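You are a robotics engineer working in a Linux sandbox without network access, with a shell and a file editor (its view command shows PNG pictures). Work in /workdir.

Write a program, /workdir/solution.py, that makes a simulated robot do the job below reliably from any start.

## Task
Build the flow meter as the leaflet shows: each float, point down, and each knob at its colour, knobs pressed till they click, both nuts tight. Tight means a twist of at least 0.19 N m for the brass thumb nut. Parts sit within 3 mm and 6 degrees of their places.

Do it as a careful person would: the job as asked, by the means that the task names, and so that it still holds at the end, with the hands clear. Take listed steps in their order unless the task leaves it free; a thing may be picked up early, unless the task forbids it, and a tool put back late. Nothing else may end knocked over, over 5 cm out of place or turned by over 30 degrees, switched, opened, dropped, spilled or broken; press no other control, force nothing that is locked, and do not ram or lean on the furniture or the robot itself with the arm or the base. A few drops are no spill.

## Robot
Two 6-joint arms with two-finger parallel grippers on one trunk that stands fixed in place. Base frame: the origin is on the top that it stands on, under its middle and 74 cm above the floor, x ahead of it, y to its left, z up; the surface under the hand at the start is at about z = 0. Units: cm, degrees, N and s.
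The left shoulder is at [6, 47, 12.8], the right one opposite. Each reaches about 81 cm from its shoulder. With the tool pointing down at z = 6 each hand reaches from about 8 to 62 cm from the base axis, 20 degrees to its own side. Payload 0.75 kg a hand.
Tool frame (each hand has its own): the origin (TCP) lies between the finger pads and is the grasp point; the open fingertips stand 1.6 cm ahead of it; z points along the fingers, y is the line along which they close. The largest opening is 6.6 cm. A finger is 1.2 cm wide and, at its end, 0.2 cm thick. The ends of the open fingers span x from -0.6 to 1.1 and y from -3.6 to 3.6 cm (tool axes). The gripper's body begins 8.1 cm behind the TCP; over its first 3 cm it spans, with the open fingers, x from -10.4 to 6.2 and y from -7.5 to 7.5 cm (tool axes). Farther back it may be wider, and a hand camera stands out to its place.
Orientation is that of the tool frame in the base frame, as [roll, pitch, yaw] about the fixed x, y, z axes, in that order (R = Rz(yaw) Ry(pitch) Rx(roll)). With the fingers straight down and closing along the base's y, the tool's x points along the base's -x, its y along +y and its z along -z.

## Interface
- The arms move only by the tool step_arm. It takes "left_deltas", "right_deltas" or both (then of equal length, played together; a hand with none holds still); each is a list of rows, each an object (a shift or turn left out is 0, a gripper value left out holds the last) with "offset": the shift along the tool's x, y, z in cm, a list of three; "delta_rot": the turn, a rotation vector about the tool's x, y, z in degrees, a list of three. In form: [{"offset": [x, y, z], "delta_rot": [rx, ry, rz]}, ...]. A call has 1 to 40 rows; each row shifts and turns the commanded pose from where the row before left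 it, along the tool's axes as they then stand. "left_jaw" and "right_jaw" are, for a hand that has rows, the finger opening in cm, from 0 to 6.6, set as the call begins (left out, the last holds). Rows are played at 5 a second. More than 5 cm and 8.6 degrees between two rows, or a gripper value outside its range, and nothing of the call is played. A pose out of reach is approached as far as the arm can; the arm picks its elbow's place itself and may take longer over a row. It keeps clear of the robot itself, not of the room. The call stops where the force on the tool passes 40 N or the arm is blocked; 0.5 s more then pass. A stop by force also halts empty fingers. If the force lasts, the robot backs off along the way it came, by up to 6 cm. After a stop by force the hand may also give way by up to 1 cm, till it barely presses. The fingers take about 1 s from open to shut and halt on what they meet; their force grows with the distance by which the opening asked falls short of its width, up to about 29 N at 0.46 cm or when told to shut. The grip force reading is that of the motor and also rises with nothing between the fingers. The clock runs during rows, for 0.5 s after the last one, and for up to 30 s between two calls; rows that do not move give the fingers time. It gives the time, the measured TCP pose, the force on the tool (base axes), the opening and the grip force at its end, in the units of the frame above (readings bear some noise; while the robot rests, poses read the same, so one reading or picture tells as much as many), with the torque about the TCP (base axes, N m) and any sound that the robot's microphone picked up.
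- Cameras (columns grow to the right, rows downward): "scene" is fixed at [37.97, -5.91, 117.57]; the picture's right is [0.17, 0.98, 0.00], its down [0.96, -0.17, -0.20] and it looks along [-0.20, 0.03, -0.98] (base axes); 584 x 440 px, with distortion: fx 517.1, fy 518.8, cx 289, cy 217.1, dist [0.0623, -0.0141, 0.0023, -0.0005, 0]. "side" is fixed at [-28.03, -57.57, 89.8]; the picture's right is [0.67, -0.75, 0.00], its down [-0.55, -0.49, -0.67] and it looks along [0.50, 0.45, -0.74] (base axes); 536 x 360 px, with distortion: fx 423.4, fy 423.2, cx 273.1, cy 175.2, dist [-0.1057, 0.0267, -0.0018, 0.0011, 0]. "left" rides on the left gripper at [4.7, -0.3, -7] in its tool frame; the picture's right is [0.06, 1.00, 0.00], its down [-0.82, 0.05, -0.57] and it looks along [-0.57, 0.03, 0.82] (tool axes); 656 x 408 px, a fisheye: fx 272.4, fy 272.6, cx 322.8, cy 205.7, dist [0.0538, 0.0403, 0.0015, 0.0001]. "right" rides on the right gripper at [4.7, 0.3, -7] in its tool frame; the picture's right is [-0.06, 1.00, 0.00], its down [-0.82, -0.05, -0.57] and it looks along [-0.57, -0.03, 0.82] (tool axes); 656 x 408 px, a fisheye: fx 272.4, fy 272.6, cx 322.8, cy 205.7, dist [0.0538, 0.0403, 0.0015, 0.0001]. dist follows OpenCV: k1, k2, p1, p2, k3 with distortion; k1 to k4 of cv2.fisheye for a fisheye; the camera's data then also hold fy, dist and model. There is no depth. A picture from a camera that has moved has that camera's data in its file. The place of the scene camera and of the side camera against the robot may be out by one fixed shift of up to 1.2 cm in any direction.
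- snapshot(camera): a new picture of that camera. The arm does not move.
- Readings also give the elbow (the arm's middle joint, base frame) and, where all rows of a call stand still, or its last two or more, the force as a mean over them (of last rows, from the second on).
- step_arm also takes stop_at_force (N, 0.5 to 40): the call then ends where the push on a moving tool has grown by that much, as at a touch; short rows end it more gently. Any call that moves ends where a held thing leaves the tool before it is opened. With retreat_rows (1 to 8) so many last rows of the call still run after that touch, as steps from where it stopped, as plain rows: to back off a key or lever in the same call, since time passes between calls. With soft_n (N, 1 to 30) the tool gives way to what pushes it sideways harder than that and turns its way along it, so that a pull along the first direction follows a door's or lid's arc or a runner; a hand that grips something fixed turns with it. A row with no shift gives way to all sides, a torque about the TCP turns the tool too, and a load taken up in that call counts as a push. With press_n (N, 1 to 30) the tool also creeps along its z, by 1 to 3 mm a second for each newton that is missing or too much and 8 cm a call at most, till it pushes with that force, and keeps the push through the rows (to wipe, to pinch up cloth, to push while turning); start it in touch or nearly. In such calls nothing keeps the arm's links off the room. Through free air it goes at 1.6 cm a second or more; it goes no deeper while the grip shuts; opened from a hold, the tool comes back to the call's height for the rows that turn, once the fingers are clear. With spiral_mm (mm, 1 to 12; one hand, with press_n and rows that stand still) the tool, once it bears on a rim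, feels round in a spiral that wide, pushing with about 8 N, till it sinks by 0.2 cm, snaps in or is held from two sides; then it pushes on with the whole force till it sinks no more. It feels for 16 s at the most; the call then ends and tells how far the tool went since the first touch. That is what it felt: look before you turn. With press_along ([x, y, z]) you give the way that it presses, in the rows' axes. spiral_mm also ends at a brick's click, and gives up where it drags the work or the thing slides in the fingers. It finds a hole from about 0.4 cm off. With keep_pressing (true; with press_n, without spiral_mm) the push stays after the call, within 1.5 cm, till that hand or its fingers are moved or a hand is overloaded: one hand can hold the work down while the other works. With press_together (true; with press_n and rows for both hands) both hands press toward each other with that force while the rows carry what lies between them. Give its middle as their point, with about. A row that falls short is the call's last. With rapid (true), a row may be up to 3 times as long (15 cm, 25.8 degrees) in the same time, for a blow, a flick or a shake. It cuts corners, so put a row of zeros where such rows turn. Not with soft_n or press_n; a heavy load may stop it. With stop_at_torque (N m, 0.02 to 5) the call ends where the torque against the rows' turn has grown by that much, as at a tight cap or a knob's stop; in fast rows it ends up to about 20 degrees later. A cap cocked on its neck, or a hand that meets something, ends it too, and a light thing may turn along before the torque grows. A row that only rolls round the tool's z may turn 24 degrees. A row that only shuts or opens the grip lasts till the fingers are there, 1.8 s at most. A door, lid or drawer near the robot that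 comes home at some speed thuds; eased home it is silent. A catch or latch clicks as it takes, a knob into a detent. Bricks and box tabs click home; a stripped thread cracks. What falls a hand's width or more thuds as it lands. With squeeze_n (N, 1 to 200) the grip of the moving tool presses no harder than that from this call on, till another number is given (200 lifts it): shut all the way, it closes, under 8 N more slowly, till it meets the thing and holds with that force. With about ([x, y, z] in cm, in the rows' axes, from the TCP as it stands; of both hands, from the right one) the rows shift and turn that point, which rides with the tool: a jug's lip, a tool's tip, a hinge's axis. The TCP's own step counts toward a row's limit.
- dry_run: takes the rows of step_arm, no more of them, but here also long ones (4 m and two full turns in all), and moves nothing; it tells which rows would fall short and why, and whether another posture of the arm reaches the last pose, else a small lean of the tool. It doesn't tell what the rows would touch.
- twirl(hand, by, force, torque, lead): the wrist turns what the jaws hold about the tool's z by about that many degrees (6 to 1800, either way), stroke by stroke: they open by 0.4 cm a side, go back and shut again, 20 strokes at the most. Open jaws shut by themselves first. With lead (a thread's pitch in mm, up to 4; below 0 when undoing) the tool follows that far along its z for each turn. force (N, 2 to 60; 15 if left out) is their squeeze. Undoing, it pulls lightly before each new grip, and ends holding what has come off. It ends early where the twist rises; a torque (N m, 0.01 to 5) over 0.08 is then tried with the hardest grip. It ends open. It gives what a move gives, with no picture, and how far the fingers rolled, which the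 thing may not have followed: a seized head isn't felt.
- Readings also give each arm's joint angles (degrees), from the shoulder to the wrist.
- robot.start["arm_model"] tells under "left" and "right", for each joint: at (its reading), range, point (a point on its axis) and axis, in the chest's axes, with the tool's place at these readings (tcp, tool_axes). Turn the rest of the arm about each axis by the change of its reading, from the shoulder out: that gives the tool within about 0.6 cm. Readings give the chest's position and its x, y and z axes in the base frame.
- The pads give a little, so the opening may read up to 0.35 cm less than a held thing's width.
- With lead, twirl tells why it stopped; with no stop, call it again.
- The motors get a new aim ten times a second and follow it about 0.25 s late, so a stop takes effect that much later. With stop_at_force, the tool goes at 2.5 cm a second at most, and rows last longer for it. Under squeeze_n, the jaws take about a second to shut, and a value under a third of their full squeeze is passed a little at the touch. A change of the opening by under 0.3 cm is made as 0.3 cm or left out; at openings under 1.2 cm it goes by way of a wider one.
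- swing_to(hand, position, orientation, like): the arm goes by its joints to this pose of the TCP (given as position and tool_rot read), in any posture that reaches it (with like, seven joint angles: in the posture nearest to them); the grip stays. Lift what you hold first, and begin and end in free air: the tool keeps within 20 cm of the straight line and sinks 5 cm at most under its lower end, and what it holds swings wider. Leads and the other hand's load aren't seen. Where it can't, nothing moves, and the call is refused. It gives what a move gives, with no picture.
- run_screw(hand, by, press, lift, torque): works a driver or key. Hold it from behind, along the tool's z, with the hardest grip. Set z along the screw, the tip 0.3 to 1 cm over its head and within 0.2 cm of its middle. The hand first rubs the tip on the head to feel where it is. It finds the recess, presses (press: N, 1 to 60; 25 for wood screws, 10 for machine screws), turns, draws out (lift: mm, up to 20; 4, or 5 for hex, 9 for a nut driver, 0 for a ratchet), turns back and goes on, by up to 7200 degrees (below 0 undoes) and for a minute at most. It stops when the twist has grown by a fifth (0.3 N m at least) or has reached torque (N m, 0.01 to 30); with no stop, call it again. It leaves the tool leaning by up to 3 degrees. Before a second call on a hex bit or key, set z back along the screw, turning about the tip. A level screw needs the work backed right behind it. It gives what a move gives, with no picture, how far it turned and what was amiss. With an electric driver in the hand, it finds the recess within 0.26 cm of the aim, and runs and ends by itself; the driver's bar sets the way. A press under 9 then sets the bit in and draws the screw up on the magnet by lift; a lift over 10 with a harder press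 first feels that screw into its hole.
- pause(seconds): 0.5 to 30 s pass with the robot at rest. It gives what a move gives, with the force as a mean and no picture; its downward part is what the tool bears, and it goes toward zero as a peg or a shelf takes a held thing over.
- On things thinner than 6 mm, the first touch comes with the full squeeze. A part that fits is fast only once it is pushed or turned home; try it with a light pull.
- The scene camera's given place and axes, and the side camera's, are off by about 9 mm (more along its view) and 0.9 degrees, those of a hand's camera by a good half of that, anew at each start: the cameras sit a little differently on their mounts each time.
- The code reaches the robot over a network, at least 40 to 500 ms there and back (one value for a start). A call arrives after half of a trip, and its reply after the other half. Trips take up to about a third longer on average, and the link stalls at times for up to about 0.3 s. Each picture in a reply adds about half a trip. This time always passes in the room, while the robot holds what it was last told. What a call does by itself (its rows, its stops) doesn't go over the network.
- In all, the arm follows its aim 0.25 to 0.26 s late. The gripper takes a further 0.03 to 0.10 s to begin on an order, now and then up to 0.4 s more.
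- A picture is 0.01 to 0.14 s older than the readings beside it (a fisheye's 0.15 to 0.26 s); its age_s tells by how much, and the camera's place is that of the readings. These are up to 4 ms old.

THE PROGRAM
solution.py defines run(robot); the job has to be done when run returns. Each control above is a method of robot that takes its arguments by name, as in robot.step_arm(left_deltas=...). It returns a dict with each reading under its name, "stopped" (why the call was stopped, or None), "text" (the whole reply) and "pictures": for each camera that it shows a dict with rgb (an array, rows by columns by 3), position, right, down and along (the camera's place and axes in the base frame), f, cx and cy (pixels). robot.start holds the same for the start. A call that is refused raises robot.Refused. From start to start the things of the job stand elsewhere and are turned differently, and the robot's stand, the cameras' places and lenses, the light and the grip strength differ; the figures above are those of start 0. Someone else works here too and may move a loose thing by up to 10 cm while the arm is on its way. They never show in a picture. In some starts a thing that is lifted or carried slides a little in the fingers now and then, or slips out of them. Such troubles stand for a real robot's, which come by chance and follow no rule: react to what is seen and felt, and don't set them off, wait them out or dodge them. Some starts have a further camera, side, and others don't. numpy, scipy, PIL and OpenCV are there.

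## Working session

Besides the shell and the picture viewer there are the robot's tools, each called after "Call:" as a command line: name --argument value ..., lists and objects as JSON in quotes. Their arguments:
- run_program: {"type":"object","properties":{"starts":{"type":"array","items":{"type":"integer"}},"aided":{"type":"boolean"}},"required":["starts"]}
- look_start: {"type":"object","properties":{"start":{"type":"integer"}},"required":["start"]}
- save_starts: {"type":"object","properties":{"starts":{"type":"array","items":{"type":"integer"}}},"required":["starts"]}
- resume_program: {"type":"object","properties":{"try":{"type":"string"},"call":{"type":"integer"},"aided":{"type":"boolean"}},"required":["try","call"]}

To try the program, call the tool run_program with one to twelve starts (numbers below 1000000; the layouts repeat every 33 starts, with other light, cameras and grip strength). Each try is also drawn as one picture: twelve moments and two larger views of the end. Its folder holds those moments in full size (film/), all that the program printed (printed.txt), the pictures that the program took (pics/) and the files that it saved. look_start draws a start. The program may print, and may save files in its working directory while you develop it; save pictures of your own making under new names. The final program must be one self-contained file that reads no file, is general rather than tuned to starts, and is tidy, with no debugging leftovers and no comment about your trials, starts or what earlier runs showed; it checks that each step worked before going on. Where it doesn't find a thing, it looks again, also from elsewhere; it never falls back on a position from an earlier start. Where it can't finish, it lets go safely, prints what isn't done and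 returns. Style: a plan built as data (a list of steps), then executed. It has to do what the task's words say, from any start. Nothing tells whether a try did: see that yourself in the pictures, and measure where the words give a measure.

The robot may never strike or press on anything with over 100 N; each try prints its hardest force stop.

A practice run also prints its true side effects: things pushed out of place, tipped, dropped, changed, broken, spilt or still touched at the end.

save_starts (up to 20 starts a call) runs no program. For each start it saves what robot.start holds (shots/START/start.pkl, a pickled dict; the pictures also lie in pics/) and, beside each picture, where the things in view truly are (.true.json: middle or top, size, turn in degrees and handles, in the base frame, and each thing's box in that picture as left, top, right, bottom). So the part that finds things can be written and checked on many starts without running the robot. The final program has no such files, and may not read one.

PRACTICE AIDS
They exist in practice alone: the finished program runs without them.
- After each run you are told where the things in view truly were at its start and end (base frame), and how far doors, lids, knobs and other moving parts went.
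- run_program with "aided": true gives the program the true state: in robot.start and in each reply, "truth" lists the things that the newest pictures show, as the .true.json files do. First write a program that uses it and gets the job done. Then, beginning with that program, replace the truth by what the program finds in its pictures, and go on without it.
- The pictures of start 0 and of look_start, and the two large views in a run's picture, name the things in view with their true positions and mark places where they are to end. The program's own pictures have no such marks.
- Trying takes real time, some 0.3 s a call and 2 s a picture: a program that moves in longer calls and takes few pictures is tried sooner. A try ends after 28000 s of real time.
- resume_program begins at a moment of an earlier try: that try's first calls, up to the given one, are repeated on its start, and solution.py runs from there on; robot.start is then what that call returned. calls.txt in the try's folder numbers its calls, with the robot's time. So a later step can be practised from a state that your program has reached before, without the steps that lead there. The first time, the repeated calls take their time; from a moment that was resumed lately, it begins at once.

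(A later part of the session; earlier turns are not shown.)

```bash
cd /workdir && cat src/90_plan.py src/95_run.py src/45_fit.py
```

```text
# ---------------------------------------------------------------- the plan

@dataclass
class Step:
    """A part, its seat in the meter's frame, and the skills that put it there and finish it.

    The part first meets the meter at entry above its seat. If fall is given,
    it is let go that much above the seat, turned by slant, while the hand
    steps back by aside. Till it is finished it may stand proud of its seat,
    where at least the share shown of its edges has to be seen.
    """
    shape: Shape
    seat: tuple
    entry: float
    put: Callable = insert
    finish: Callable = None
    fall: float = 0.0
    slant: tuple = (0, 0, 0)
    aside: float = 0.0
    proud: float = 0.0
    shown: float = 0.42

    def seat_in(self, meter):
        return meter.pose @ pose(self.seat)

    def is_seated(self, part, meter):
        off = part.middle - apply(self.seat_in(meter), self.shape.middle)
        return part.shape is self.shape and tilt_of(part.pose) < 5 and norm(off[:2]) < 0.38 and off[2] < 0.35 + self.proud

    def place(self, meter):
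        release = meter.pose @ pose(np.add(self.seat, self.fall * Z), turn(np.array(self.slant)))
        return Place(release, self.entry - self.fall, self.aside * meter.pose[:3, 0])


TUBE_FOOT = DECK - 1.5
TUBE_TOP = TUBE_FOOT + TUBE.height
PLATE_SEAT = (SLOT_X, 0, DECK - 1.1)
BAR_FOOT = DECK + SLEEVE.height - 0.1
NUT_FOOT = BAR_FOOT + BAR.height

PLAN = (
    [Step(KNOBS[colour], (KNOB_X, y, DECK - 0.6), 1.1, finish=click, proud=0.6) for colour, y in COLOUR_Y.items()]
    + [Step(SLEEVE, (0, y, DECK - 0.05), ROD_TOP - DECK + 0.05, fall=0.3, shown=0.55) for y in (ROD_Y, -ROD_Y)]
    + [Step(TUBE, (0, y, TUBE_FOOT), 1.5, shown=0.35) for y in COLOUR_Y.values()]
    + [Step(FLOATS[colour], (0, y, TUBE_FOOT), TUBE.height, fall=8.0) for colour, y in COLOUR_Y.items()]
    + [Step(STOPPER, (0, y, TUBE_TOP - 0.88), 0.88) for y in COLOUR_Y.values()]
    + [Step(PLATE, PLATE_SEAT, 2.2, put=slot_in, fall=1.45, slant=(-9, 1.5, 0), aside=0.25)]
    + [Step(BAR, (0, 0, BAR_FOOT), ROD_TOP - BAR_FOOT)]
    + [Step(NUT, (0, y, NUT_FOOT), ROD_TOP - NUT_FOOT, finish=tighten, fall=0.6, proud=0.6)
       for y in (ROD_Y, -ROD_Y)]
    + [Step(PLATE, PLATE_SEAT, 2.2, finish=stand_upright)])


# ---------------------------------------------------------------- carrying out the plan

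ATTEMPTS = 9


def fetch(bench, shape, place, whim):
    """Takes a part into a hand that can bring it to its place; gives that arm."""
    for _ in range(5):
        parts = [part for part in bench.things if part.shape is shape and part.state in ("loose", "racked")]
        if not parts:
            raise Lost(f"no {shape.name} is to be seen")
        in_the_way = [part for part in parts if norm((part.pose - place.pose)[:2, 3]) < 1.5]
        move = choose_move(bench, in_the_way or parts, place, whim)
        log(f"{shape.name} {move.arm.side} cost {move.cost:.1f} final {move.is_final} lean {180 - tilt_of(move.start @ inverse(move.grip)):.0f} {180 - tilt_of(move.place.pose @ inverse(move.grip)):.0f} at {move.part.middle} opening {move.opening:.1f}")
        pick(bench, move)
        if move.is_final:
            return move.arm
        set_down(bench, move.arm, move.place)
    raise Trouble(f"no good grip on the {shape.name} is found")


def looks_at(bench, part):
    """Pictures of a placed part, one at a time: from where the nearer hand is, then from the meter's front or back."""
    arm = min(bench.arms, key=lambda arm: norm(arm.pose[:3, 3] - part.middle))
    yield bench.look(bench.other(arm) if part.shape is PLATE else arm)
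    postures = postures_round(bench, arm, part.middle, 8)
    for q in sorted(postures, key=lambda q: -abs((inverse(bench.meter.pose) @ arm.tool_at(q) @ arm.mount)[0, 3] - SLOT_X))[:3]:
        bench.travel(arm, q)
        yield bench.look(arm)


def misplacements_of(part):
    """The poses in which the plate stays if it misses its slot's end: on both corners, or with one of them in the slot."""
    return [part.pose @ pose((0, side * along, rise), turn(X, side * slant)) for side in (1, -1) for along in (0.5, 1.3, 2.1, 2.9)
            for rise, slant in ((1.1, 0), (0.55, 4.5))] if part.shape is PLATE else []


def socket_is_bare(view, tube):
    """Whether a tube's socket looks as dark, beside the deck, as it does with no glass before it."""
    rings = [apply(tube.pose, ring(0, 0, DECK - TUBE_FOOT, radius, ANY)[:, :3]) for radius in (0.7, 1.7)]
    within, around = np.median(sample(view.blurred, view.project(np.array(rings))).mean(-1), axis=1)
    return within < 0.39 * around


def check_seat(bench, step, part):
    hiders = solids_of([thing for thing in bench.standing(part) if thing.shape is not TUBE])
    spread = play_of((0.1, 0.1, 0.3), 1.5) if part.shape.is_round else play_of((0.1, 0.25, 0.3), (2.5, 1.5, 1))
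    best = UNSEEN
    for view in looks_at(bench, part):
        found = best_of(fit(part.shape, where, [view], spread, hiders, 600) for where in (part.pose, *misplacements_of(part)))
        log(f"  seat {found.support:.2f}/{found.count:.0f} {twist_of(inverse(part.pose) @ found.pose)}", part, found.pose)
        is_shown = found.support > step.shown and found.count > max(6, 2.5 * part.shape.height)
        if is_shown and not (part.shape is TUBE and socket_is_bare(view, part)):
            if step.is_seated(Thing(part.shape, found.pose), bench.meter):
                part.state = "placed"
                return
            best = best_of([best, found])
    if best.count:
        part.pose, part.state = best.pose, "loose"
        raise Trouble(f"the {part.shape.name} does not sit in its place")
    part.state = "missing"
    raise Lost(f"the {part.shape.name} is not to be seen in its place")


def clear_hands(bench):
    """Lifts both hands clear after a mishap; tells whether one has lost what it held."""
    dropped = False
    for arm in bench.arms:
        arm.rest()
        if arm.load and has_slipped(arm):
            part = arm.load.part
            part.pose, part.state, arm.load, dropped = arm.pose @ arm.load.pose, "missing", None, True
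        if not arm.load and 0.12 < arm.opening and arm.jaw == 0:
            arm.grip(arm.opening + 1)
        bench.rise(arm, 0.5)
    return dropped


def put_aside(bench, arm):
    """Sets what the hand holds down on the mat."""
    part = arm.load.part
    for stop in stops_for(bench, part, False) + stops_for(bench, part, True):
        if np.isfinite(put_costs(bench, arm, part, stop, arm.load.pose[None])).any():
            return set_down(bench, arm, suited(bench, arm, stop))
    raise Trouble(f"there is no room to put the {part.shape.name} down")


def recover(bench, step, mishap, attempt):
    """Gets ready for another attempt at a step; gives its part if that has found its seat by itself."""
    if clear_hands(bench) or isinstance(mishap, Lost):
        look_again(bench, attempt, [(step.shape, step.seat_in(bench.meter))])
        for part in bench.things:
            if part.state == "loose" and step.is_seated(part, bench.meter):
                part.pose, part.state = step.seat_in(bench.meter), "placed"
                return part
    for arm in bench.arms:
        if arm.load and step.shape is not PLATE:
            costs = put_costs(bench, arm, arm.load.part, step.place(bench.meter), arm.load.pose[None])
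            if attempt % 3 == 0 or costs.min() > 4 * EASY:
                put_aside(bench, arm)
    return None


def carry_out(bench, step):
    place, mishap = step.place(bench.meter), None
    part = next((part for part in bench.things if part.state == "placed" and step.is_seated(part, bench.meter)), None)
    for attempt in range(ATTEMPTS):
        try:
            if mishap:
                part = recover(bench, step, mishap, attempt) or part
            if part is None or part.state not in ("released", "placed"):
                arm = next((arm for arm in bench.arms if arm.load), None) or fetch(bench, step.shape, place, 2 * attempt)
                part = arm.load.part
                step.put(bench, arm, step, suited(bench, arm, place))
            if part.state == "released":
                check_seat(bench, step, part)
            if step.finish:
                step.finish(bench, part)
            return
        except (Trouble, bench.robot.Refused) as trouble:
            print(f"{step.shape.name}: {trouble}")
            log(f"TROUBLE {step.shape.name}: {trouble}")
            mishap = trouble
            if part and part.state == "placed":
                part.state = "released"  # to be looked at anew
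    raise Trouble(mishap)


def get_to_know(bench):
    for attempt in range(3):
        try:
            return explore(bench, attempt)
        except (Trouble, bench.robot.Refused) as trouble:
            print(f"survey: {trouble}")
    raise Trouble("the table could not be surveyed")


def withdraw(bench, arm):
    """Leaves the hand empty and out of the way."""
    for _ in range(3):
        try:
            if arm.load:
                clear_hands(bench)
            if arm.load:
                put_aside(bench, arm)
            bench.rise(arm, 0.5)
            return bench.park(arm)
        except (Trouble, bench.robot.Refused) as trouble:
            print(f"withdrawing: {trouble}")


def run(robot):
    bench, left = Bench(robot), list(PLAN)
    try:
        get_to_know(bench)
        while left:
            carry_out(bench, left[0])
            left.pop(0)
    except Trouble as trouble:
        print(f"Stopped, because {trouble}. Not done: {', '.join(step.shape.name for step in left)}.")
    for arm in bench.arms:
        withdraw(bench, arm)


# ---------------------------------------------------------------- fitting edges to pictures

@dataclass
class Fit:
    pose: np.ndarray
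    information: np.ndarray
    support: float
    count: float

    @property
    def score(self):
        """The share of the edges that were found, less where they are few."""
        return self.support * self.count / (self.count + 10)

    @property
    def evidence(self):
        """The number of edges that were found, less a share of those that were looked for."""
        return self.count * (1 - 0.4 / max(self.support, 1e-6))


UNSEEN = Fit(pose(), np.zeros((6, 6)), 0.0, 0.0)


def best_of(fits):
    return max(fits, key=lambda found: found.score, default=UNSEEN)


def play_of(shift, turns, frame=pose()):
    """How far a thing may be off along and about the axes of a frame that rides on it, as a 6 x 6 matrix."""
    R = frame[:3, :3]
    carried = np.block([[R, np.radians(np.cross(frame[:3, 3], R.T).T)], [0 * R, R]])
    return carried * np.maximum(np.concatenate([np.broadcast_to(shift, 3), np.broadcast_to(turns, 3)]), 0.005)


def visible_edges(shape, where, view, hiders=None):
    to_camera = inverse(view.camera) @ where
    edges = shape.outline(inverse(to_camera)[:3, 3])
    points = apply(to_camera, edges[:, :3])
    keep = view.within(view.pixels(points)) & (points[:, 2] > 0)
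    edges, points = edges[keep], points[keep]
    if view.arm and shape is not FINGERS:
        edges = edges[~view.behind_fingers(points, 0.03)]
    if hiders is not None:
        edges = edges[~hidden(hiders, apply(where, edges[:, :3]), view.camera[:3, 3], 0.05)]
    return edges


def edge_pixels(edges, to_camera, view):
    """The samples' pixels, and the outward normals of their edges in the picture."""
    uv, ahead, out = (view.pixels(apply(to_camera, edges[:, :3] + 0.01 * step))
                      for step in (0, edges[:, 3:6], edges[:, 6:9]))
    normal = unit(ahead - uv)[:, ::-1] * [-1, 1]
    return uv, normal * np.sign((normal * (out - uv)).sum(1))[:, None]


def contrast(inside_less_outside, paint):
    any_kind = ~paint.any(-1)
    return np.where(any_kind, 0.6 * norm(inside_less_outside, axis=-1), (inside_less_outside * paint).sum(-1))


def find_edges(view, uv, normal, paint, reach):
    """How far along each normal an edge lies, and a weight for its strength."""
    steps = np.arange(-reach - 2, reach + 2.01, 0.25)
    image = view.rgb.astype(np.float32)
    colours = sum(sample(image, (uv + k * normal[:, ::-1] * [-1, 1])[:, None] + steps[:, None] * normal[:, None],
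                         cv2.INTER_CUBIC) for k in (-1, 0, 1)) / 3
    slope = contrast(-4 * ndimage.gaussian_filter1d(colours, 2.6, axis=1, order=1, mode="nearest"), paint[:, None])
    before, here, after, steps = slope[:, :-2], slope[:, 1:-1], slope[:, 2:], steps[1:-1]
    peak = (here > before) & (here >= after) & (here > 0) & (np.abs(steps) <= reach)
    best = np.where(peak, np.sqrt(np.abs(here)) * np.exp(-0.5 * (steps / reach)**2), -1).argmax(1)
    a, b, c, found = (values[np.arange(len(uv)), best] for values in (before, here, after, peak))
    offset = steps[best] + np.where(found, 0.125 * (a - c) / np.minimum(a - 2 * b + c, -1e-9), 0)
    grain = np.sqrt(np.where(paint.any(1), (paint @ view.grain * paint).sum(1), 0.36 * view.grain.trace()))
    return offset, found * np.clip((b - 2 * grain - 0.7) / (3 * grain + 2), 0, 1)


def refine(start, sights, guess, spread, reaches):
    """Moves a pose till its edges lie on those of the pictures.

    Blur makes all edges seem a little farther in or out, which is a seventh unknown.
    """
    where, prior = start, np.diag([0, 0, 0, 0, 0, 0, 60.0])
    prior[:6, :6] = np.linalg.inv(spread @ spread.T)
    for reach in reaches:
        slopes, offsets, strengths = [], [], []
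        for view, camera, edges in sights:
            to_camera = inverse(camera) @ where
            uv, normal = edge_pixels(edges, to_camera, view)
            offset, strength = find_edges(view, uv, normal, edges[:, 9:], reach)
            moved = view.pixels(apply(to_camera, edges[:, None, :3] + 1e-3 * np.eye(3))) - uv[:, None]
            slope = 1e3 * (moved * normal[:, None]).sum(-1)
            slopes.append(np.column_stack([slope, np.radians(np.cross(edges[:, :3], slope)), np.ones(len(uv))]))
            offsets.append(offset)
            strengths.append(strength * view.within(uv))
        J, offset, strength = np.vstack(slopes), np.concatenate(offsets), np.concatenate(strengths)
        astray, step = np.append(twist_of(inverse(guess) @ where), 0), np.zeros(7)
        for width in (0.8, 0.6, 0.45, 0.4, 0.4):
            weight = strength / (1 + ((offset - J @ step) / (width * reach))**2)**2
            information = J.T @ (J * weight[:, None])
            step = np.linalg.solve(information + prior, J.T @ (weight * offset) - prior @ astray)
        where = where @ twist(step[:6])
    agreement = strength / (1 + ((offset - J @ step) / 1.2)**2)**2
    shared = np.outer(information[6, :6], information[6, :6]) / (information[6, 6] + prior[6, 6])
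    return Fit(where, information[:6, :6] - shared, agreement.mean(), agreement.sum())


def likely_poses(sights, guess, spread, tries):
    """Poses round the guess, best first, with the share of their edges that have contrast in the pictures."""
    steps = np.random.default_rng(0).normal(0, 1, (tries, 6))
    steps[0] = 0
    poses = guess @ twist(steps @ spread.T)
    scores = np.zeros(tries)
    for view, camera, edges in sights:
        edges = edges[::len(edges) // 90 + 1]
        normal = edge_pixels(edges, inverse(camera) @ guess, view)[1]
        uv = view.pixels(apply(inverse(camera) @ poses, edges[:, :3]))
        inside, outside = (sample(view.blurred, uv + side * normal).astype(np.float32) for side in (-1.8, 1.8))
        step = np.maximum(contrast(inside - outside, edges[:, 9:]), 0)
        scores += (np.tanh(step / 30) * view.within(uv)).mean(1) / len(sights)
    order = np.argsort(-scores)
    return poses[order], scores[order]


def sights_of(shape, where, views, hiders):
    sights = [(view, view.camera, visible_edges(shape, where, view, hiders)) for view in views]
    return [sight for sight in sights if len(sight[2]) > 3]


def fit(shape, guess, views, spread, hiders=None, tries=0):
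    """The pose of a thing, known beforehand within a spread (see play_of)."""
    sights = sights_of(shape, guess, views, hiders)
    if not sights:
        return UNSEEN
    starts = [guess, *likely_poses(sights, guess, spread, tries)[0][:3]] if tries else [guess]
    best = max((refine(start, sights, guess, spread, (5, 3, 2)) for start in starts), key=lambda f: f.count)
    sights = sights_of(shape, best.pose, views, hiders)
    return refine(best.pose, sights, guess, spread, (2.5, 1.6, 1.6)) if sights else UNSEEN
```

```bash
cd /workdir && cat src/25_view.py src/40_models.py src/60_bench.py; cat build.py tmp/tail.py tmp/ed.py; cat devlib.py 2>/dev/null | head -120
```

```text
# ---------------------------------------------------------------- pictures

class View:
    """One picture, with the arm that carried the camera, if any."""

    def __init__(self, picture, arm=None):
        self.lens, self.arm = picture, arm
        self.rgb = picture["rgb"]
        self.given, self.known = camera_pose(picture), (None, None)
        if arm:
            self.read_joints, self.opening = arm.joints - arm.offsets, arm.opening

    @cached_property
    def grain(self):
        """The covariance of the colours' slope from pixel to pixel where the picture is plain."""
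        image = cv2.blur(cv2.GaussianBlur(self.rgb.astype(np.float32), (0, 0), 0.65), (1, 3))
        slopes = np.gradient(image, axis=1)[::3, ::3][self.rgb[::3, ::3, 1] > 60]
        size = norm(slopes, axis=1)
        return np.cov(slopes[size < 2.5 * np.median(size)].T)

    @cached_property
    def blurred(self):
        return cv2.GaussianBlur(self.rgb, (0, 0), 1.0)

    @property
    def tool(self):
        if self.known[0] is not self.arm.offsets:
            self.known = self.arm.offsets, self.arm.tool_at(self.read_joints + self.arm.offsets)
        return self.known[1]

    @property
    def camera(self):
        return self.tool @ self.arm.mount if self.arm else self.given

    def pixels(self, points):
        """Where points, given in the camera's frame, lie in the picture."""
        x, y, z = np.moveaxis(points, -1, 0)
        k = [float(value) for value in self.lens["dist"]]
        if self.lens["model"] == "fisheye":
            r = np.hypot(x, y) + 1e-9
            t = np.minimum(np.arctan2(r, z), 1.7)
            scale = t * (1 + t * t * (k[0] + t * t * (k[1] + t * t * (k[2] + t * t * k[3])))) / r
            a, b = x * scale, y * scale
        else:
            x, y = np.clip(x / np.maximum(z, 1e-3), -1.2, 1.2), np.clip(y / np.maximum(z, 1e-3), -1.2, 1.2)
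            r2 = x * x + y * y
            scale = np.polyval([k[4], k[1], k[0], 1], r2)
            a = x * scale + 2 * k[2] * x * y + k[3] * (r2 + 2 * x * x)
            b = y * scale + 2 * k[3] * x * y + k[2] * (r2 + 2 * y * y)
        return np.stack([self.lens["f"] * a + self.lens["cx"], self.lens["fy"] * b + self.lens["cy"]], -1)

    def project(self, points):
        return self.pixels(apply(inverse(self.camera), points))

    def within(self, uv, border=4):
        """Whether pixels lie in the picture and, for a fisheye, in its lit circle."""
        height, width = self.rgb.shape[:2]
        u, v = np.moveaxis(uv, -1, 0)
        inside = (u > border) & (u < width - 1 - border) & (v > border) & (v < height - 1 - border)
        if self.lens["model"] == "fisheye":
            inside &= np.hypot(u - self.lens["cx"], v - self.lens["cy"]) < 1.12 * self.lens["f"]
        return inside

    def behind_fingers(self, points, margin):
        """Whether the arm's own fingers hide points given in the camera's frame."""
        far = norm(points, axis=-1, keepdims=True)
        steps = np.minimum(np.arange(2.0, 13.0, 0.2), far - 0.15)
        x, y, z = np.moveaxis(apply(self.arm.mount, (points / far)[..., None, :] * steps[..., None]), -1, 0)
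        low, high, inner, outer = finger_section(z)
        y = np.abs(y) - self.opening / 2
        return ((z < FINGERTIP + margin) & (x > low - margin) & (x < high + margin)
                & (y > inner - margin) & (y < outer + margin)).any(-1)


def nearest_views(views, point, count):
    """The views that show a point largest and most centrally."""
    def drawback(view):
        ray = apply(inverse(view.camera), point)
        blocked = not view.within(view.pixels(ray), 12) or view.behind_fingers(ray[None], 0.1)[0]
        return norm(ray) * (2 - unit(ray)[2]) + 100 * blocked

    return sorted(views, key=drawback)[:count]


def sample(image, uv, how=cv2.INTER_LINEAR):
    """The image's values at pixels of any shape."""
    rows = uv.astype(np.float32).reshape(-1, uv.shape[-2], 2)
    values = cv2.remap(image, rows, None, how, borderMode=cv2.BORDER_REPLICATE)
    return values.reshape(uv.shape[:-1] + image.shape[2:])


COLOUR_Y = {"red": 4.6, "yellow": 0.0, "blue": -4.6}
DECK, KNOB_DECK, KNOB_X, SLOT_X, ROD_Y, ROD_TOP = 3.5, 2.515, -4.2, 1.73, 8.6, 15.05
WHITE = GREY + BRIGHT

METER = Shape(
    "meter",
    [block(-6.7, 3.4, -11.85, 11.85, 0, 0.6), block(-2, 2.8, -9.8, 9.8, 0, DECK), block(-6.2, -2, -7.2, 7.2, 0, KNOB_DECK)]
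    + [post(KNOB_X, y, 0.3, KNOB_DECK, DECK + 0.5) for y in COLOUR_Y.values()]
    + [block(2.8, 5.0, y - 0.4, y + 0.4, 1.3, 2.5) for y in COLOUR_Y.values()]
    + [post(0, y, 0.3, DECK, ROD_TOP) for y in (ROD_Y, -ROD_Y)],
    np.vstack(
        [ring(KNOB_X, y, KNOB_DECK, radius, side * PAINTS[colour])
         for colour, y in COLOUR_Y.items() for radius, side in ((1.482, 1), (1.093, -1))]
        + [ring(0, y, DECK, 1.421, PAINTS[colour]) for colour, y in COLOUR_Y.items()]
        + [rectangle(-2, 2.805, -9.778, 9.778, DECK, BRIGHT),
           line((-6.183, -6.8, KNOB_DECK), (-6.183, 6.8, KNOB_DECK), -X, BRIGHT, 20)]
        + [line((-5.9, s * 7.16, KNOB_DECK), (-2.6, s * 7.16, KNOB_DECK), s * Y, BRIGHT, 6) for s in (1, -1)]))
METER_BLOCKS = Shape("meter without its foot plate", METER.solids[1:])

FINGERS = Shape("open fingers", [], np.vstack([
    line(np.multiply(a, mirror), np.multiply(b, mirror), np.multiply(outward, mirror), -BRIGHT, count)
    for mirror in ((1, 1, 1), (1, -1, 1)) for a, b, outward, count in (
        ((0.70, 3.293, 1.5), (0.01, 3.290, 1.5), (0, -1, 0.3), 8),
        ((0.926, 3.658, 1.2), (1.544, 4.906, -1.8), (1, 0.3, 0.3), 18),
        ((-0.218, 3.321, 1.2), (-1.933, 3.800, -3.5), (-0.3, -1, 0), 18))]))

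LEAFLET = Shape("leaflet", [block(0.55 * z - 0.2, 18, -21.4, 21.4, z, z + 3) for z in range(0, 27, 3)])

TUBE_RACK = Shape("tube rack", [block(-7.8, 2.2, -8.2, 8.2, 0, 2.4, 0.6)], np.vstack(
    [rectangle(-7.81, 2.21, -8.21, 8.21, 2.4, WHITE, 0.8)]
    + [ring(-5.8, y, 2.4, 0.685, -BRIGHT, 14) for y in (5.5, 0, -5.5)]))
SLEEVE_RACK = Shape("sleeve rack", [block(-5, 5, -10.4, 10.4, 0, 2.2, 0.6)], np.vstack(
    [rectangle(-5.01, 5.01, -10.42, 10.42, 2.2, WHITE, 0.8)]
    + [ring(-3.22, y, 2.2, 0.7, -BRIGHT, 14) for y in (4.4, 0, -4.4)]))

KNOBS = {colour: turned(colour + " knob", [(0, 1), (1.66, 1), (1.8, 0.86)], paint, colour, [1.1, 0.7],
                        [ring(0, 0, 0, 0.33, -BRIGHT, 20)])
         for colour, paint in PAINTS.items()}
FLOATS = {colour: turned(colour + " float", [(0, 0.23), (0.5, 0.625), (2.13, 0.625), (2.2, 0.58)], paint, colour,
                         [1.85, 1.2, 0.85], [ring(0, 0, 0, 0.23, BRIGHT, 12)])
          for colour, paint in PAINTS.items()}
STOPPER = turned("stopper", [(0, 0.67), (0.85, 0.67), (0.85, 1.15), (1.7, 1.15), (1.7, 0.43), (4.15, 0.42), (4.6, 0.32)],
                 WHITE, "light", [1.4, 3.3])
NUT = turned("nut", [(0, 0.57), (0.45, 0.57), (0.45, 0.97), (1.4, 0.97)], PAINTS["yellow"], "yellow", [1.0, 0.65],
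             [ring(0, 0, z, radius, paint, count) for z, radius, paint, count in (
                 (1.4, 0.32, -BRIGHT, 16), (1.4, 0.97, PAINTS["yellow"], 30), (0.45, 0.97, PAINTS["yellow"], 30),
                 (0, 0.34, -BRIGHT, 16), (0, 0.57, BRIGHT, 16))])
SLEEVE = turned("sleeve", [(0, 0.65), (8.5, 0.65)], ANY, "light", [6.7], [ring(0, 0, 8.5, 0.31, -BRIGHT, 12)], clarity=0.8)
TUBE = turned("tube", [(0, 1), (9, 1)], ANY, "light", [7.6],
              [band(2, 1.02, 6), band(4.5, 1.02, 10), band(7, 1.02, 24), ring(0, 0, 9, 0.71, -BRIGHT, 20)],
              is_clear=True, clarity=0.48)
PLATE = Shape("backing plate", [block(-0.2, 0.2, -7, 7, 0, 9.4)], paint=ANY, tint="light", clarity=0.65,
              holds=tuple((0, y, 7.9) for y in (-5.5, -3.6, -2, -1.3, -0.7, 0, 0.7, 1.3, 2, 3.6, 5.5)))
BAR = Shape("head bar", [block(-2.2, 2.2, -9.8, 9.8, 0, 1.6)],
            np.vstack([ring(0, y, 1.6, 0.54, -BRIGHT, 12) for y in COLOUR_Y.values()]
                      + [ring(0, y, 1.6, 0.37, -BRIGHT, 10) for y in (ROD_Y, -ROD_Y)]),
            -BRIGHT, "dark", ((0, 0, 1.0),))

# What the racks always hold, and the holes in which a small part may stand.
RACKED = {TUBE_RACK: [(TUBE, flat(0, y, 0.6)) for y in (5.5, 0, -5.5)],
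          SLEEVE_RACK: [(SLEEVE, flat(0, y, 0.65)) for y in (8.8, -8.8)] + [(PLATE, flat(3.8, 0, 0.6))]}
HOLES = {TUBE_RACK: [(shape, flat(-5.8, y, 1.5)) for y in (5.5, 0, -5.5) for shape in FLOATS.values()],
         SLEEVE_RACK: [(STOPPER, flat(-3.2, y, 1.35)) for y in (4.4, 0, -4.4)]}
LOOSE = [*KNOBS.values(), *FLOATS.values(), STOPPER, STOPPER, STOPPER, NUT, NUT]


# ---------------------------------------------------------------- the bench

def furniture(arms):
    """The table, the camera's pole and the arms' eight-sided feet."""
    table = Shape("table", [block(-60, 120, -120, 120, -20, 0)])
    pole = Shape("pole", [post(0, 0, 5.8, 0, 7), post(0, 0, 3.8, 0, 20), post(0, 0, 2.6, 0, 90)])
    plate = Shape("foot plate", [block(-10.2, 10.2, -4.2, 4.2, 0, 1.5), block(-4.2, 4.2, -10.2, 10.2, 0, 1.5)])
    foot = Shape("foot", [post(0, 0, 7, 0, 8), post(0, 0, 6, 0, 17), block(-20, -6, -5.5, 5.5, 0, 8)])
    return [Thing(table, pose()), Thing(pole, pose())] + [
        Thing(shape, flat(*arm.shoulder[:2], 0, yaw)) for arm in arms for shape, yaw in ((plate, 0), (plate, 45), (foot, 0))]


UNEXPLORED = [Thing(Shape("parts", [block(12, 60, -40, 40, 0, 16.5)]), pose()),
              Thing(Shape("leaflet", [block(0, 10, -40, 50, 0, 32)]), pose((37, 0, 0), turn(Y, 28)))]


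def unseen(arms):
    """What a travelling hand keeps clear of besides: whatever may stand on the mat, and the drums round the feet."""
    drums = [post(*arm.shoulder[:2], DRUM_RADIUS - 1.5, 0, DRUM_HEIGHT - 1.5) for arm in arms]
    return Thing(Shape("unseen things", [block(-10, 62, -64, 64, 0, 3), *drums]), pose())


class Bench:
    """The two arms, and what is known of the things round them."""

    def __init__(self, robot):
        self.robot = robot
        self.arms = [Arm(robot, side) for side in ("left", "right")]
        self.fixed, self.unseen = furniture(self.arms), unseen(self.arms)
        self.things = list(UNEXPLORED)
        self.meter = None
        self.chance = np.random.default_rng(0)

    def other(self, arm):
        return self.arms[1 - self.arms.index(arm)]

    def look(self, arm):
        arm.rest()
        self.other(arm).read(arm.reply)
        return View(self.robot.snapshot(camera=arm.side)["pictures"][arm.side], arm)

    def standing(self, *left_out):
        return [thing for thing in self.things if thing.state not in ("held", "missing") and thing not in left_out]

    def held(self, *arms):
        return [Thing(arm.load.part.shape, arm.pose @ arm.load.pose) for arm in arms if arm.load]

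    def space(self, arm, balls, left_out=(), idle=None, added=()):
        """The arm's room; idle gives the other arm's joint angles, if not those that it has now."""
        other = self.other(arm)
        middles, radii = arm_balls(other, other.joints if idle is None else idle, COARSE_HAND)
        bulk = Thing(Shape("arm", [post(x, y, r, z - r, z + r) for (x, y, z), r in zip(middles, radii)]), pose())
        return Space(arm, solids_of([*self.fixed, bulk, *self.held(other), *self.standing(*left_out), *added]), balls)

    def balls(self, arm):
        """Balls in the tool's frame that fill the hand and what it holds."""
        held = [filling(arm.load.part.shape, arm.load.pose)] if arm.load else []
        return np.vstack([hand_balls(arm.opening), *held])

    def way(self, arm, goal, jaw=None):
        """A free way for the arm, with what it holds, to these joint angles; empty if there is none."""
        balls = self.balls(arm) if jaw is None else np.vstack([self.balls(arm), hand_balls(jaw)])
        return self.space(arm, balls, added=[self.unseen]).route(arm.joints, goal)

    def gap(self, arm, balls):
        return self.space(arm, balls).clearance([arm.joints])[0]

    def rise(self, arm, least=1.0, jaw=0):
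        """Lifts the hand till it is clear, with what it holds or at another opening; near its foot, outward too."""
        outward = unit((arm.pose[:3, 3] - arm.shoulder) * [1, 1, 0]) * (room_at_foot(arm, arm.joints) < 0)
        tools = pose(np.arange(least, 16, 0.5)[:, None] * (Z + 0.4 * outward)) @ arm.pose
        q = arm.joints_for(tools)
        balls = np.vstack([self.balls(arm), hand_balls(arm.opening if arm.load else jaw)])
        gaps = np.where(arm.leeway(q) > 2, self.space(arm, balls, added=[self.unseen]).clearance(q), -9)
        if gaps.max() > -9:
            enough = min(gaps.max() - 0.01, 2.0 if arm.load else 1.0)
            arm.slide(tools[np.argmax(gaps > enough)], learn=0)

    def travel(self, arm, *goals, jaw=None):
        """Takes the arm to the first of these sets of joint angles to which it finds a way."""
        if jaw is not None and jaw > arm.opening + 0.3 and self.gap(arm, hand_balls(jaw)) < 0.5:
            self.rise(arm, 0.5, jaw)
        for goal in goals:
            way = self.way(arm, goal, jaw)
            if way:
                return arm.follow(way, jaw, eased=True)
        raise Trouble(f"the {arm.side} arm finds no free way")

    def park(self, arm):
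        if np.abs(arm.joints - parked(arm)).max() > 4:
            self.travel(arm, parked(arm), jaw=WIDE_OPEN)


def overhead(arm, inward, radius, height, lean=0):
    """Joint angles that hold the tool at a bearing and distance from the shoulder."""
    bearing = -inward * arm.outward
    place = arm.shoulder * [1, 1, 0] + radius * turn(Z, bearing) @ X + height * Z
    return arm.joints_for(pose(place, downward(bearing, lean)))


def parked(arm):
    return overhead(arm, -10, 24, 26)
import glob,sys,re
src=''.join(open(f).read() for f in sorted(glob.glob('/workdir/src/*.py')))
open('/workdir/core.py','w').write(src)
if 'dev' in sys.argv: open('/workdir/solution.py','w').write(src+'\n\n'+open('/workdir/tmp/tail.py').read())
if 'final' in sys.argv:
    src=re.sub(r'\n\ndef log\(.*\n.*\n','',src)
    src=re.sub(r'\n\ndef report\(.*\n(    .*\n)+','',src)
    src=re.sub(r' *for .*:\n *log\(.*\n(?! {8,})','',src)
    src=re.sub(r'(?m)^ *(log|report)\(.*\n','',src)
    compile(src,'solution.py','exec'); open('/workdir/solution.py','w').write(src)
import sys, time; sys.path.insert(0,'/workdir')
import devlib
np.set_printoptions(precision=2,suppress=True,linewidth=200)
_run,_carry_out=run,carry_out
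def run(robot):
    devlib.dev_run(globals(),robot)
def sub(p,*pairs):
    s=open('/workdir/src/'+p.removesuffix('.py')+'.py').read()
    for a,b in zip(pairs[::2],pairs[1::2]):
        assert a in s,(p,a); s=s.replace(a,b)
    open('/workdir/src/'+p.removesuffix('.py')+'.py','w').write(s)
def cut(p,a,b,new):
    s=open('/workdir/src/'+p.removesuffix('.py')+'.py').read(); i=s.index(a); j=s.index(b,i) if b else len(s); open('/workdir/src/'+p.removesuffix('.py')+'.py','w').write(s[:i]+new+s[j:])
"""dev only: records all robot calls so that a run can be looked into afterwards"""
import pickle, traceback, sys, time, numpy as np
class Recorder:
    def __init__(s,robot):
        s._r=robot; s.start=robot.start; s.Refused=robot.Refused; s.n=0; s._f=open('calls.pkl','wb'); pickle.dump(robot.start,s._f); s.last=robot.start; s.base=0; s.truth=robot.start.get('truth')
    def __getattr__(s,name):
        def call(**kw):
            s.n+=1
            try: r=getattr(s._r,name)(**kw)
            except s.Refused as e: pickle.dump((name,kw,str(e)),s._f); s._f.flush(); raise
            pickle.dump((name,kw,r),s._f); s._f.flush(); s.last=r if 'time_s' in r else s.last; s.truth=r.get('truth'); return r
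        return call
    def __reduce__(s): return (type(None),())
def load(path):
    f=open(path+'/calls.pkl','rb'); st=pickle.load(f); out=[]
    while True:
        try: out.append(pickle.load(f))
        except (EOFError,pickle.UnpicklingError): return st,out
class Replay:
    class Refused(Exception): pass
    class End(BaseException): pass
    def __init__(s,path,stop=None): s.start,s.calls=load(path); s.n=0; s.stop=stop or len(s.calls); s.last=s.start
    def __getattr__(s,name):
        def call(**kw):
            if s.n>=s.stop: raise s.End()
            nm,k,r=s.calls[s.n]; s.n+=1
            if nm!=name: raise s.End(f'diverged at {s.n}: {name} for {nm}')
            if isinstance(r,str): raise s.Refused(r)
            s.last=r; return r
        return call
    def __reduce__(s): return (type(None),())
def guarded(f,*a):
    try: return f(*a)
    except Exception:
        t=traceback.format_exc(); open('error.txt','w').write(t); print('CRASH',' | '.join(l.strip() for l in t.splitlines()[-7:] if not set(l.strip())<=set('^~ ')))
def save_state(bench,extra=None):
    import core
    r=bench.robot; n=r.n+getattr(r,'base',0); t=r.last['time_s']
    names={id(v):v.name for v in shapes_of(core)}
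    class P(pickle.Pickler):
        def persistent_id(s,o): return names.get(id(o))
    with open('state_%.1f.pkl'%t,'wb') as f: P(f).dump((bench,extra,n))
    print('[state call %d t %.0f]'%(n,t))
def shapes_of(core):
    L=[v for v in vars(core).values() if isinstance(v,core.Shape)]
    return L+list(core.KNOBS.values())+list(core.FLOATS.values())
def read_state(path,robot=None):
    import core
    names={v.name:v for v in shapes_of(core)}
    class U(pickle.Unpickler):
        def persistent_load(s,k): return names[k]
    bench,extra,n=U(open(path,'rb')).load(); bench.robot=robot
    for a in bench.arms: a.robot=robot
    if robot is not None: robot.base=n
    return bench,extra
def resume_state(robot):
    import glob,os,re
    t=robot.start['time_s']
    if t<1: return None
    k=re.search(r'start(\d+)',os.getcwd()).group(1); best=None
    for f in sorted(glob.glob('/workdir/runs/*_start%s/state_*.pkl'%k)):
        if abs(float(f.split('state_')[1][:-4])-t)<1.5:
            b,e=read_state(f,robot); d=max(np.abs(np.array(robot.start[a.side+'_position'])-a.reading[:3,3]).max() for a in b.arms)
            if best is None or d<=best[0]: best=(d,f)
    print('resumed',best); b,e=read_state(best[1],robot)
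    for a in b.arms: a.read(robot.start)
    return b,e

def dev_run(G,robot):
    """runs the program of globals G with a recorder, a log file with the truth beside estimates, and saved states"""
    import types,os,re,glob
    rec=Recorder(robot); f=open('log.txt','w'); B=[]; t0=time.time(); ns=types.SimpleNamespace(**G)
    def log(text,part=None,where=None):
        if part is not None and B and B[0].meter is not None:
            m=B[0].meter.pose[:3,3]; off=m-np.array([round((m[0]-2)/5)*5+2,round(m[1]/5)*5,0]); c=G['apply'](where,part.shape.middle)-off*[1,1,0]
            w=part.shape.name.split(); T=[t for t in rec.truth or [] if all(x in t['name'] for x in w) and 'holder' not in t['name']]
            if T:
                t=min(T,key=lambda t:np.linalg.norm(c-t['centre'])); text+=' | err %s tilt %.0f/%s'%(np.round(c-t['centre'],2),G['tilt_of'](where),t.get('tilt'))
        f.write('%4d %5.0f %s\n'%(rec.n+rec.base,rec.last['time_s'],text)); f.flush()
    G['log']=log
    names={v.name:v for v in shapes_of(ns)}; ids={id(v):k for k,v in names.items()}
    class P(pickle.Pickler):
        def persistent_id(s,o): return ids.get(id(o))
        def reducer_override(s,o):
            if isinstance(o,type) and G.get(o.__name__) is o: return (_cls,(o.__name__,))
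            return NotImplemented
    class U(pickle.Unpickler):
        def persistent_load(s,k): return names[k]
    _G.update(G)
    def carry_out(bench,step):
        k=[i for i,s in enumerate(G['PLAN']) if s is step][0]
        with open('state_%.1f.pkl'%rec.last['time_s'],'wb') as g: P(g).dump((bench,k,rec.n+rec.base))
        log('STEP %d real %.0f'%(k,time.time()-t0)); G['_carry_out'](bench,step)
    G['carry_out']=carry_out
    init=G['Bench'].__init__
    def init2(s,r): init(s,r); B.append(s)
    G['Bench'].__init__=init2
    def go():
        if robot.start['time_s']<1: return G['_run'](rec)
        k=re.search(r'start(\d+)',os.getcwd()).group(1); best=None
        for p in sorted(glob.glob('/workdir/runs/*_start%s/state_*.pkl'%k)):
            if abs(float(p.split('state_')[1][:-4])-robot.start['time_s'])<4:
                try: b,e,n=U(open(p,'rb')).load()
                except Exception: continue
                d=max(np.abs(np.array(robot.start[a.side+'_position'])-a.reading[:3,3]).max() for a in b.arms)
                if best is None or d<=best[0]: best=(d,p,b,e,n)
        d,p,b,e,rec.base=best; print('resumed',round(d,2),p[-30:]); b.robot=rec; B.append(b)
        for a in b.arms: a.robot=rec; a.read(robot.start)
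        if 'dev_main' in G: return G['dev_main'](b,e)
        for step in G['PLAN'][e:G.get('LAST',99)]: carry_out(b,step)
        [G["withdraw"](b,a) for a in b.arms]
    guarded(go); log('END real %.0f'%(time.time()-t0))
_G={}
def _cls(name): return _G[name]
def load_state(path):
    import core; _G.update(vars(core)); names={v.name:v for v in shapes_of(core)}
    class U(pickle.Unpickler):
        def persistent_load(s,k): return names[k]
    return U(open(path,'rb')).load()
```

```bash
cd /workdir && cat tmp/rf5.py; cat tmp/rf.py; ls tmp/*.py | tr '\n' ' '; ls runs | tail -30; cat src/10_geometry.py
```

```text
from rf import *
import core
core.log=lambda *a,**k:None; core.take_stock=lambda *a:None
k=sys.argv[1]; calls=list(map(int,sys.argv[2:])); b,V,again=replay('049_start'+k); explore(b,0); M=b.meter.pose
for st in PLAN[:14]: b.things.append(Thing(st.shape,st.seat_in(b.meter),'placed'))
b.things=[t for t in b.things if t.state in('fixed','placed')]; place=PLAN[14].place(b.meter); ims=[]; keep=[]
for c in calls:
    v=next(v for v in V if v.call==c); v.opening=0; skew=sight_meter_again(b,v); H=solids_of(b.standing())
    F=[fit(PLATE,skew@shifted(place.pose,(dx,dy,dz))@pose(7.9*Z,turn(X,a))@pose(-7.9*Z),[v],play_of((0.3,0.4,0.4),(3,2,2),pose(7.9*Z)),H,500) for dz in (0,1,2,3,4.5) for dy in (-1,0,1.5) for a in (-8,0,8) for dx in (0,)]
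    F.sort(key=lambda f:-f.score); f=F[0]
    for g in F[:3]:
        P=inverse(skew@M)@g.pose; print(c,'%.2f/%.0f'%(g.support,g.count),'corner',apply(P,(0,7,0)),'far',apply(P,(0,-7,0)),'top',apply(P,7.9*Z),'rot',twist_of(P)[3:])
    ims.append(show(v,[(PLATE,f.pose)],2,(260,220),H,label=str(c))); keep.append((c,v,f.pose,skew))
while len(ims)%3: ims.append(0*ims[0])
cv2.imwrite('tmp/o%s.png'%k,np.vstack([np.hstack(ims[i:i+3]) for i in range(0,len(ims),3)]))
for v in V:
    if v.arm.side=='right' and calls[0]-20<v.call<calls[0]: print(v.call,v.read_joints+v.arm.offsets,v.tool[:3,3],180-tilt_of(v.tool))
print([a.offsets for a in b.arms], b.things[3].pose[:3,3], yaw_of(b.things[3].pose), M[:3,3])
# offline replay of the surveys of a final-build run (needs shots/START/start.pkl)
from dv import *
import glob,json,re,os
core.postures_round=lambda *a:[None]*6
def replay(r):
    k=r.split('start')[1]; st=pickle.load(open('shots/%s/start.pkl'%k,'rb')); b=Bench(St(st)); A={a.side:a for a in b.arms}
    V=[]
    for n,p in sorted((int(re.match(r'\d+',f.split('/')[-1]).group()),f) for f in glob.glob('runs/%s/pics/*.png'%r)):
        if n==0: continue
        a=A[p.split('_')[-1][:-4]]; d=json.load(open(p[:-4]+'.json')); d['rgb']=np.ascontiguousarray(cv2.imread(p)[:,:,::-1])
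        a.reading=camera_pose(d)@inverse(a.given_mount); a.opening=6.6; v=View(d,a); v.call=n; V.append(v)
    it=iter(V); b.look=lambda arm:next(it); b.travel=lambda *a,**k:None; b.park=lambda a:None
    hs=np.array([v.tool[2,3] for v in V]); again=[]
    for i in range(32,len(V)-19):
        if all(v.arm.side=='left' for v in V[i:i+10]) and all(v.arm.side=='right' for v in V[i+10:i+20]) and (np.abs(hs[i:i+20]-23)<3.5).all(): again.append(V[i:i+20])
    return b,V,again
def cands(survey,shape,n=1):
    spread=play_of((0.6,0.6,0.3),(1,1,3))
    return [fit(shape,g,nearest_views(survey.views,g[:3,3],n),spread,tries=600) for g in survey.slab(shape,'light')]
def line_(f): return '(%5.1f %5.1f %4.0f s%.2f n%3.0f)'%(*f.pose[:2,3],yaw_of(f.pose),f.support,f.count)
if __name__=='__main__':
    b,V,again=replay(sys.argv[1]); t=time.time(); explore(b,0); print(time.time()-t,len(again))
    for th in b.things: print(th.shape.name,th.state,th.pose[:3,3],round(yaw_of(th.pose)))
    for vs in again:
        s=Map(vs); s.leave_out([Thing(METER_BLOCKS,b.meter.pose),b.things[1]]); print('calls',vs[0].call)
        for sh in RACKED: print(sh.name,*map(line_,cands(s,sh)))
tmp/b1.py tmp/b2.py tmp/b3.py tmp/b4.py tmp/c.py tmp/c1.py tmp/c2.py tmp/c3.py tmp/c4.py tmp/cal0.py tmp/cc.py tmp/core_v2.py tmp/d1.py tmp/d2.py tmp/d3.py tmp/dev041.py tmp/dr.py tmp/drop_tail.py tmp/ds.py tmp/ds2.py tmp/ds3.py tmp/ds4.py tmp/ds5.py tmp/ds6.py tmp/ds7.py tmp/ds8.py tmp/dv.py tmp/e1.py tmp/e2.py tmp/e3.py tmp/e4.py tmp/e40.py tmp/e41.py tmp/e42.py tmp/e43.py tmp/e44.py tmp/e5.py tmp/e6.py tmp/e7.py tmp/ed.py tmp/ends.py tmp/ends2.py tmp/ends3.py tmp/ends4.py tmp/f1.py tmp/fake.py tmp/fd.py tmp/fg.py tmp/fg2.py tmp/final_v1.py tmp/final_v2.py tmp/final_v3.py tmp/fq.py tmp/g.py tmp/gather.py tmp/gather2.py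 tmp/gp.py tmp/head.py tmp/inj2_tail.py tmp/inj_tail.py tmp/jj.py tmp/judge.py tmp/k1.py tmp/k2.py tmp/k3.py tmp/k4.py tmp/k5.py tmp/k6.py tmp/k7.py tmp/k8.py tmp/kr.py tmp/ld.py tmp/lg.py tmp/lint.py tmp/m.py tmp/m1.py tmp/m2.py tmp/m3.py tmp/mont.py tmp/n1.py tmp/n2.py tmp/n3.py tmp/n4.py tmp/n5.py tmp/n6.py tmp/n7.py tmp/nut1.py tmp/nut2.py tmp/o1.py tmp/o2.py tmp/p1.py tmp/p2.py tmp/p3.py tmp/pic.py tmp/pl.py tmp/pl1.py tmp/pl2.py tmp/pl3.py tmp/pl4.py tmp/plot.py tmp/pn.py tmp/pw.py tmp/pw2.py tmp/q1.py tmp/q10.py tmp/q11.py tmp/q12.py tmp/q13.py tmp/q14.py tmp/q15.py tmp/q16.py tmp/q17.py tmp/q18.py tmp/q19.py tmp/q2.py tmp/q20.py tmp/q21.py tmp/q3.py tmp/q30.py tmp/q4.py tmp/q5.py tmp/q6.py tmp/q7.py tmp/q8.py tmp/q9.py tmp/rf.py tmp/rf2.py tmp/rf3.py tmp/rf4.py tmp/rf4old.py tmp/rf5.py tmp/rg.py tmp/rp.py tmp/rp2.py tmp/rp3.py tmp/s1.py tmp/s2.py tmp/s3.py tmp/s4.py tmp/s5.py tmp/sc.py tmp/servo.py tmp/sheet.py tmp/sl.py tmp/slip_tail.py tmp/sol_dev.py tmp/st.py tmp/sv2.py tmp/sv3.py tmp/t.py tmp/t1.py tmp/tail.py tmp/tb1.py tmp/tb2.py tmp/tb3.py tmp/tb4.py tmp/tb5.py tmp/tb6.py tmp/tr.py tmp/w1.py tmp/x1.py 046_start408
046_start409
046_start410
046_start411
047_start412
047_start413
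047_start414
047_start415
047_start416
047_start417
047_start418
047_start419
047_start420
047_start421
047_start422
047_start423
049_start424
049_start425
049_start426
049_start427
049_start428
049_start429
049_start430
049_start431
049_start432
049_start433
049_start434
049_start435
051_start425
051_start432
"""Builds the flow meter of the leaflet with two arms and their hand cameras.

Lengths are in cm and angles in degrees. A pose is a 4 x 4 matrix in the base
frame. Every part has its origin in the middle of its foot and its z up.
"""
import copy
import itertools
from collections import Counter
from dataclasses import dataclass, field, replace
from functools import cached_property
from typing import Callable

import cv2
import numpy as np
from scipy import ndimage
from scipy.sparse.csgraph import dijkstra
from scipy.spatial.transform import Rotation


class Trouble(Exception):
    """A step did not go as it should; the message tells how."""


class Lost(Trouble):
    """A thing is not where it was thought to be."""


# ---------------------------------------------------------------- geometry

X, Y, Z = np.eye(3)
norm = np.linalg.norm


def unit(v):
    return v / (norm(v, axis=-1, keepdims=True) + 1e-12)


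def turn(axis, degrees=1.0):
    """Rotation matrices about an axis, or of a rotation vector."""
    v = np.radians(np.asarray(degrees, float)[..., None] * axis)
    return Rotation.from_rotvec(v.reshape(-1, 3)).as_matrix().reshape(v.shape[:-1] + (3, 3))


def turn_of(R):
    """The rotation vectors of rotation matrices."""
    return np.degrees(Rotation.from_matrix(R.reshape(-1, 3, 3)).as_rotvec()).reshape(R.shape[:-1])


def pose(place=(0, 0, 0), R=np.eye(3)):
    place = np.asarray(place, float)
    M = np.zeros(np.broadcast_shapes(place.shape[:-1], R.shape[:-2]) + (4, 4))
    M[..., :3, :3], M[..., :3, 3], M[..., 3, 3] = R, place, 1
    return M


def inverse(M):
    R = np.swapaxes(M[..., :3, :3], -1, -2)
    return pose(-(R @ M[..., :3, 3:])[..., 0], R)


def apply(M, points):
    """Points (n x 3, or one) carried by one pose or by a stack of poses."""
    points = np.asarray(points, float)
    if points.ndim == 1:
        return M[..., :3, :3] @ points + M[..., :3, 3]
    return points @ np.swapaxes(M[..., :3, :3], -1, -2) + M[..., None, :3, 3]


def twist(six):
    """The pose of a shift and a rotation vector."""
    six = np.asarray(six, float)
    return pose(six[..., :3], turn(six[..., 3:]))


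def twist_of(M):
    return np.concatenate([M[..., :3, 3], turn_of(M[..., :3, :3])], -1)


def flat(x, y, z, yaw=0.0):
    """The pose of something that stands upright."""
    return pose((x, y, z), turn(Z, yaw))


def yaw_of(M):
    return np.degrees(np.arctan2(M[..., 1, 0], M[..., 0, 0]))


def tilt_of(M):
    return np.degrees(np.arccos(np.clip(M[..., 2, 2], -1, 1)))


def differ(a, b, shift, angle):
    """Whether two poses are farther apart than a shift or an angle."""
    return norm(twist_of(inverse(a) @ b) / np.repeat([shift, angle], 3)) > 1


def shifted(M, by):
    return pose(by) @ M


def between(A, B, parts):
    """Poses on the straight way from A to B, at these parts of it."""
    parts = np.asarray(parts, float)
    R = A[:3, :3] @ turn(turn_of(A[:3, :3].T @ B[:3, :3]), parts)
    return pose(A[:3, 3] + parts[:, None] * (B[:3, 3] - A[:3, 3]), R)


def downward(yaw, lean=0.0):
    """Tool axes with the fingers down, leaning toward the yaw's direction by lean."""
    return turn(Z, yaw) @ turn(Y, 180 - np.asarray(lean, float))


def grid(*axes):
    """All combinations of the values, as one array for each axis."""
    return [a.ravel() for a in np.meshgrid(*axes, indexing="ij")]


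def log(text, *more):
    print(text)
```

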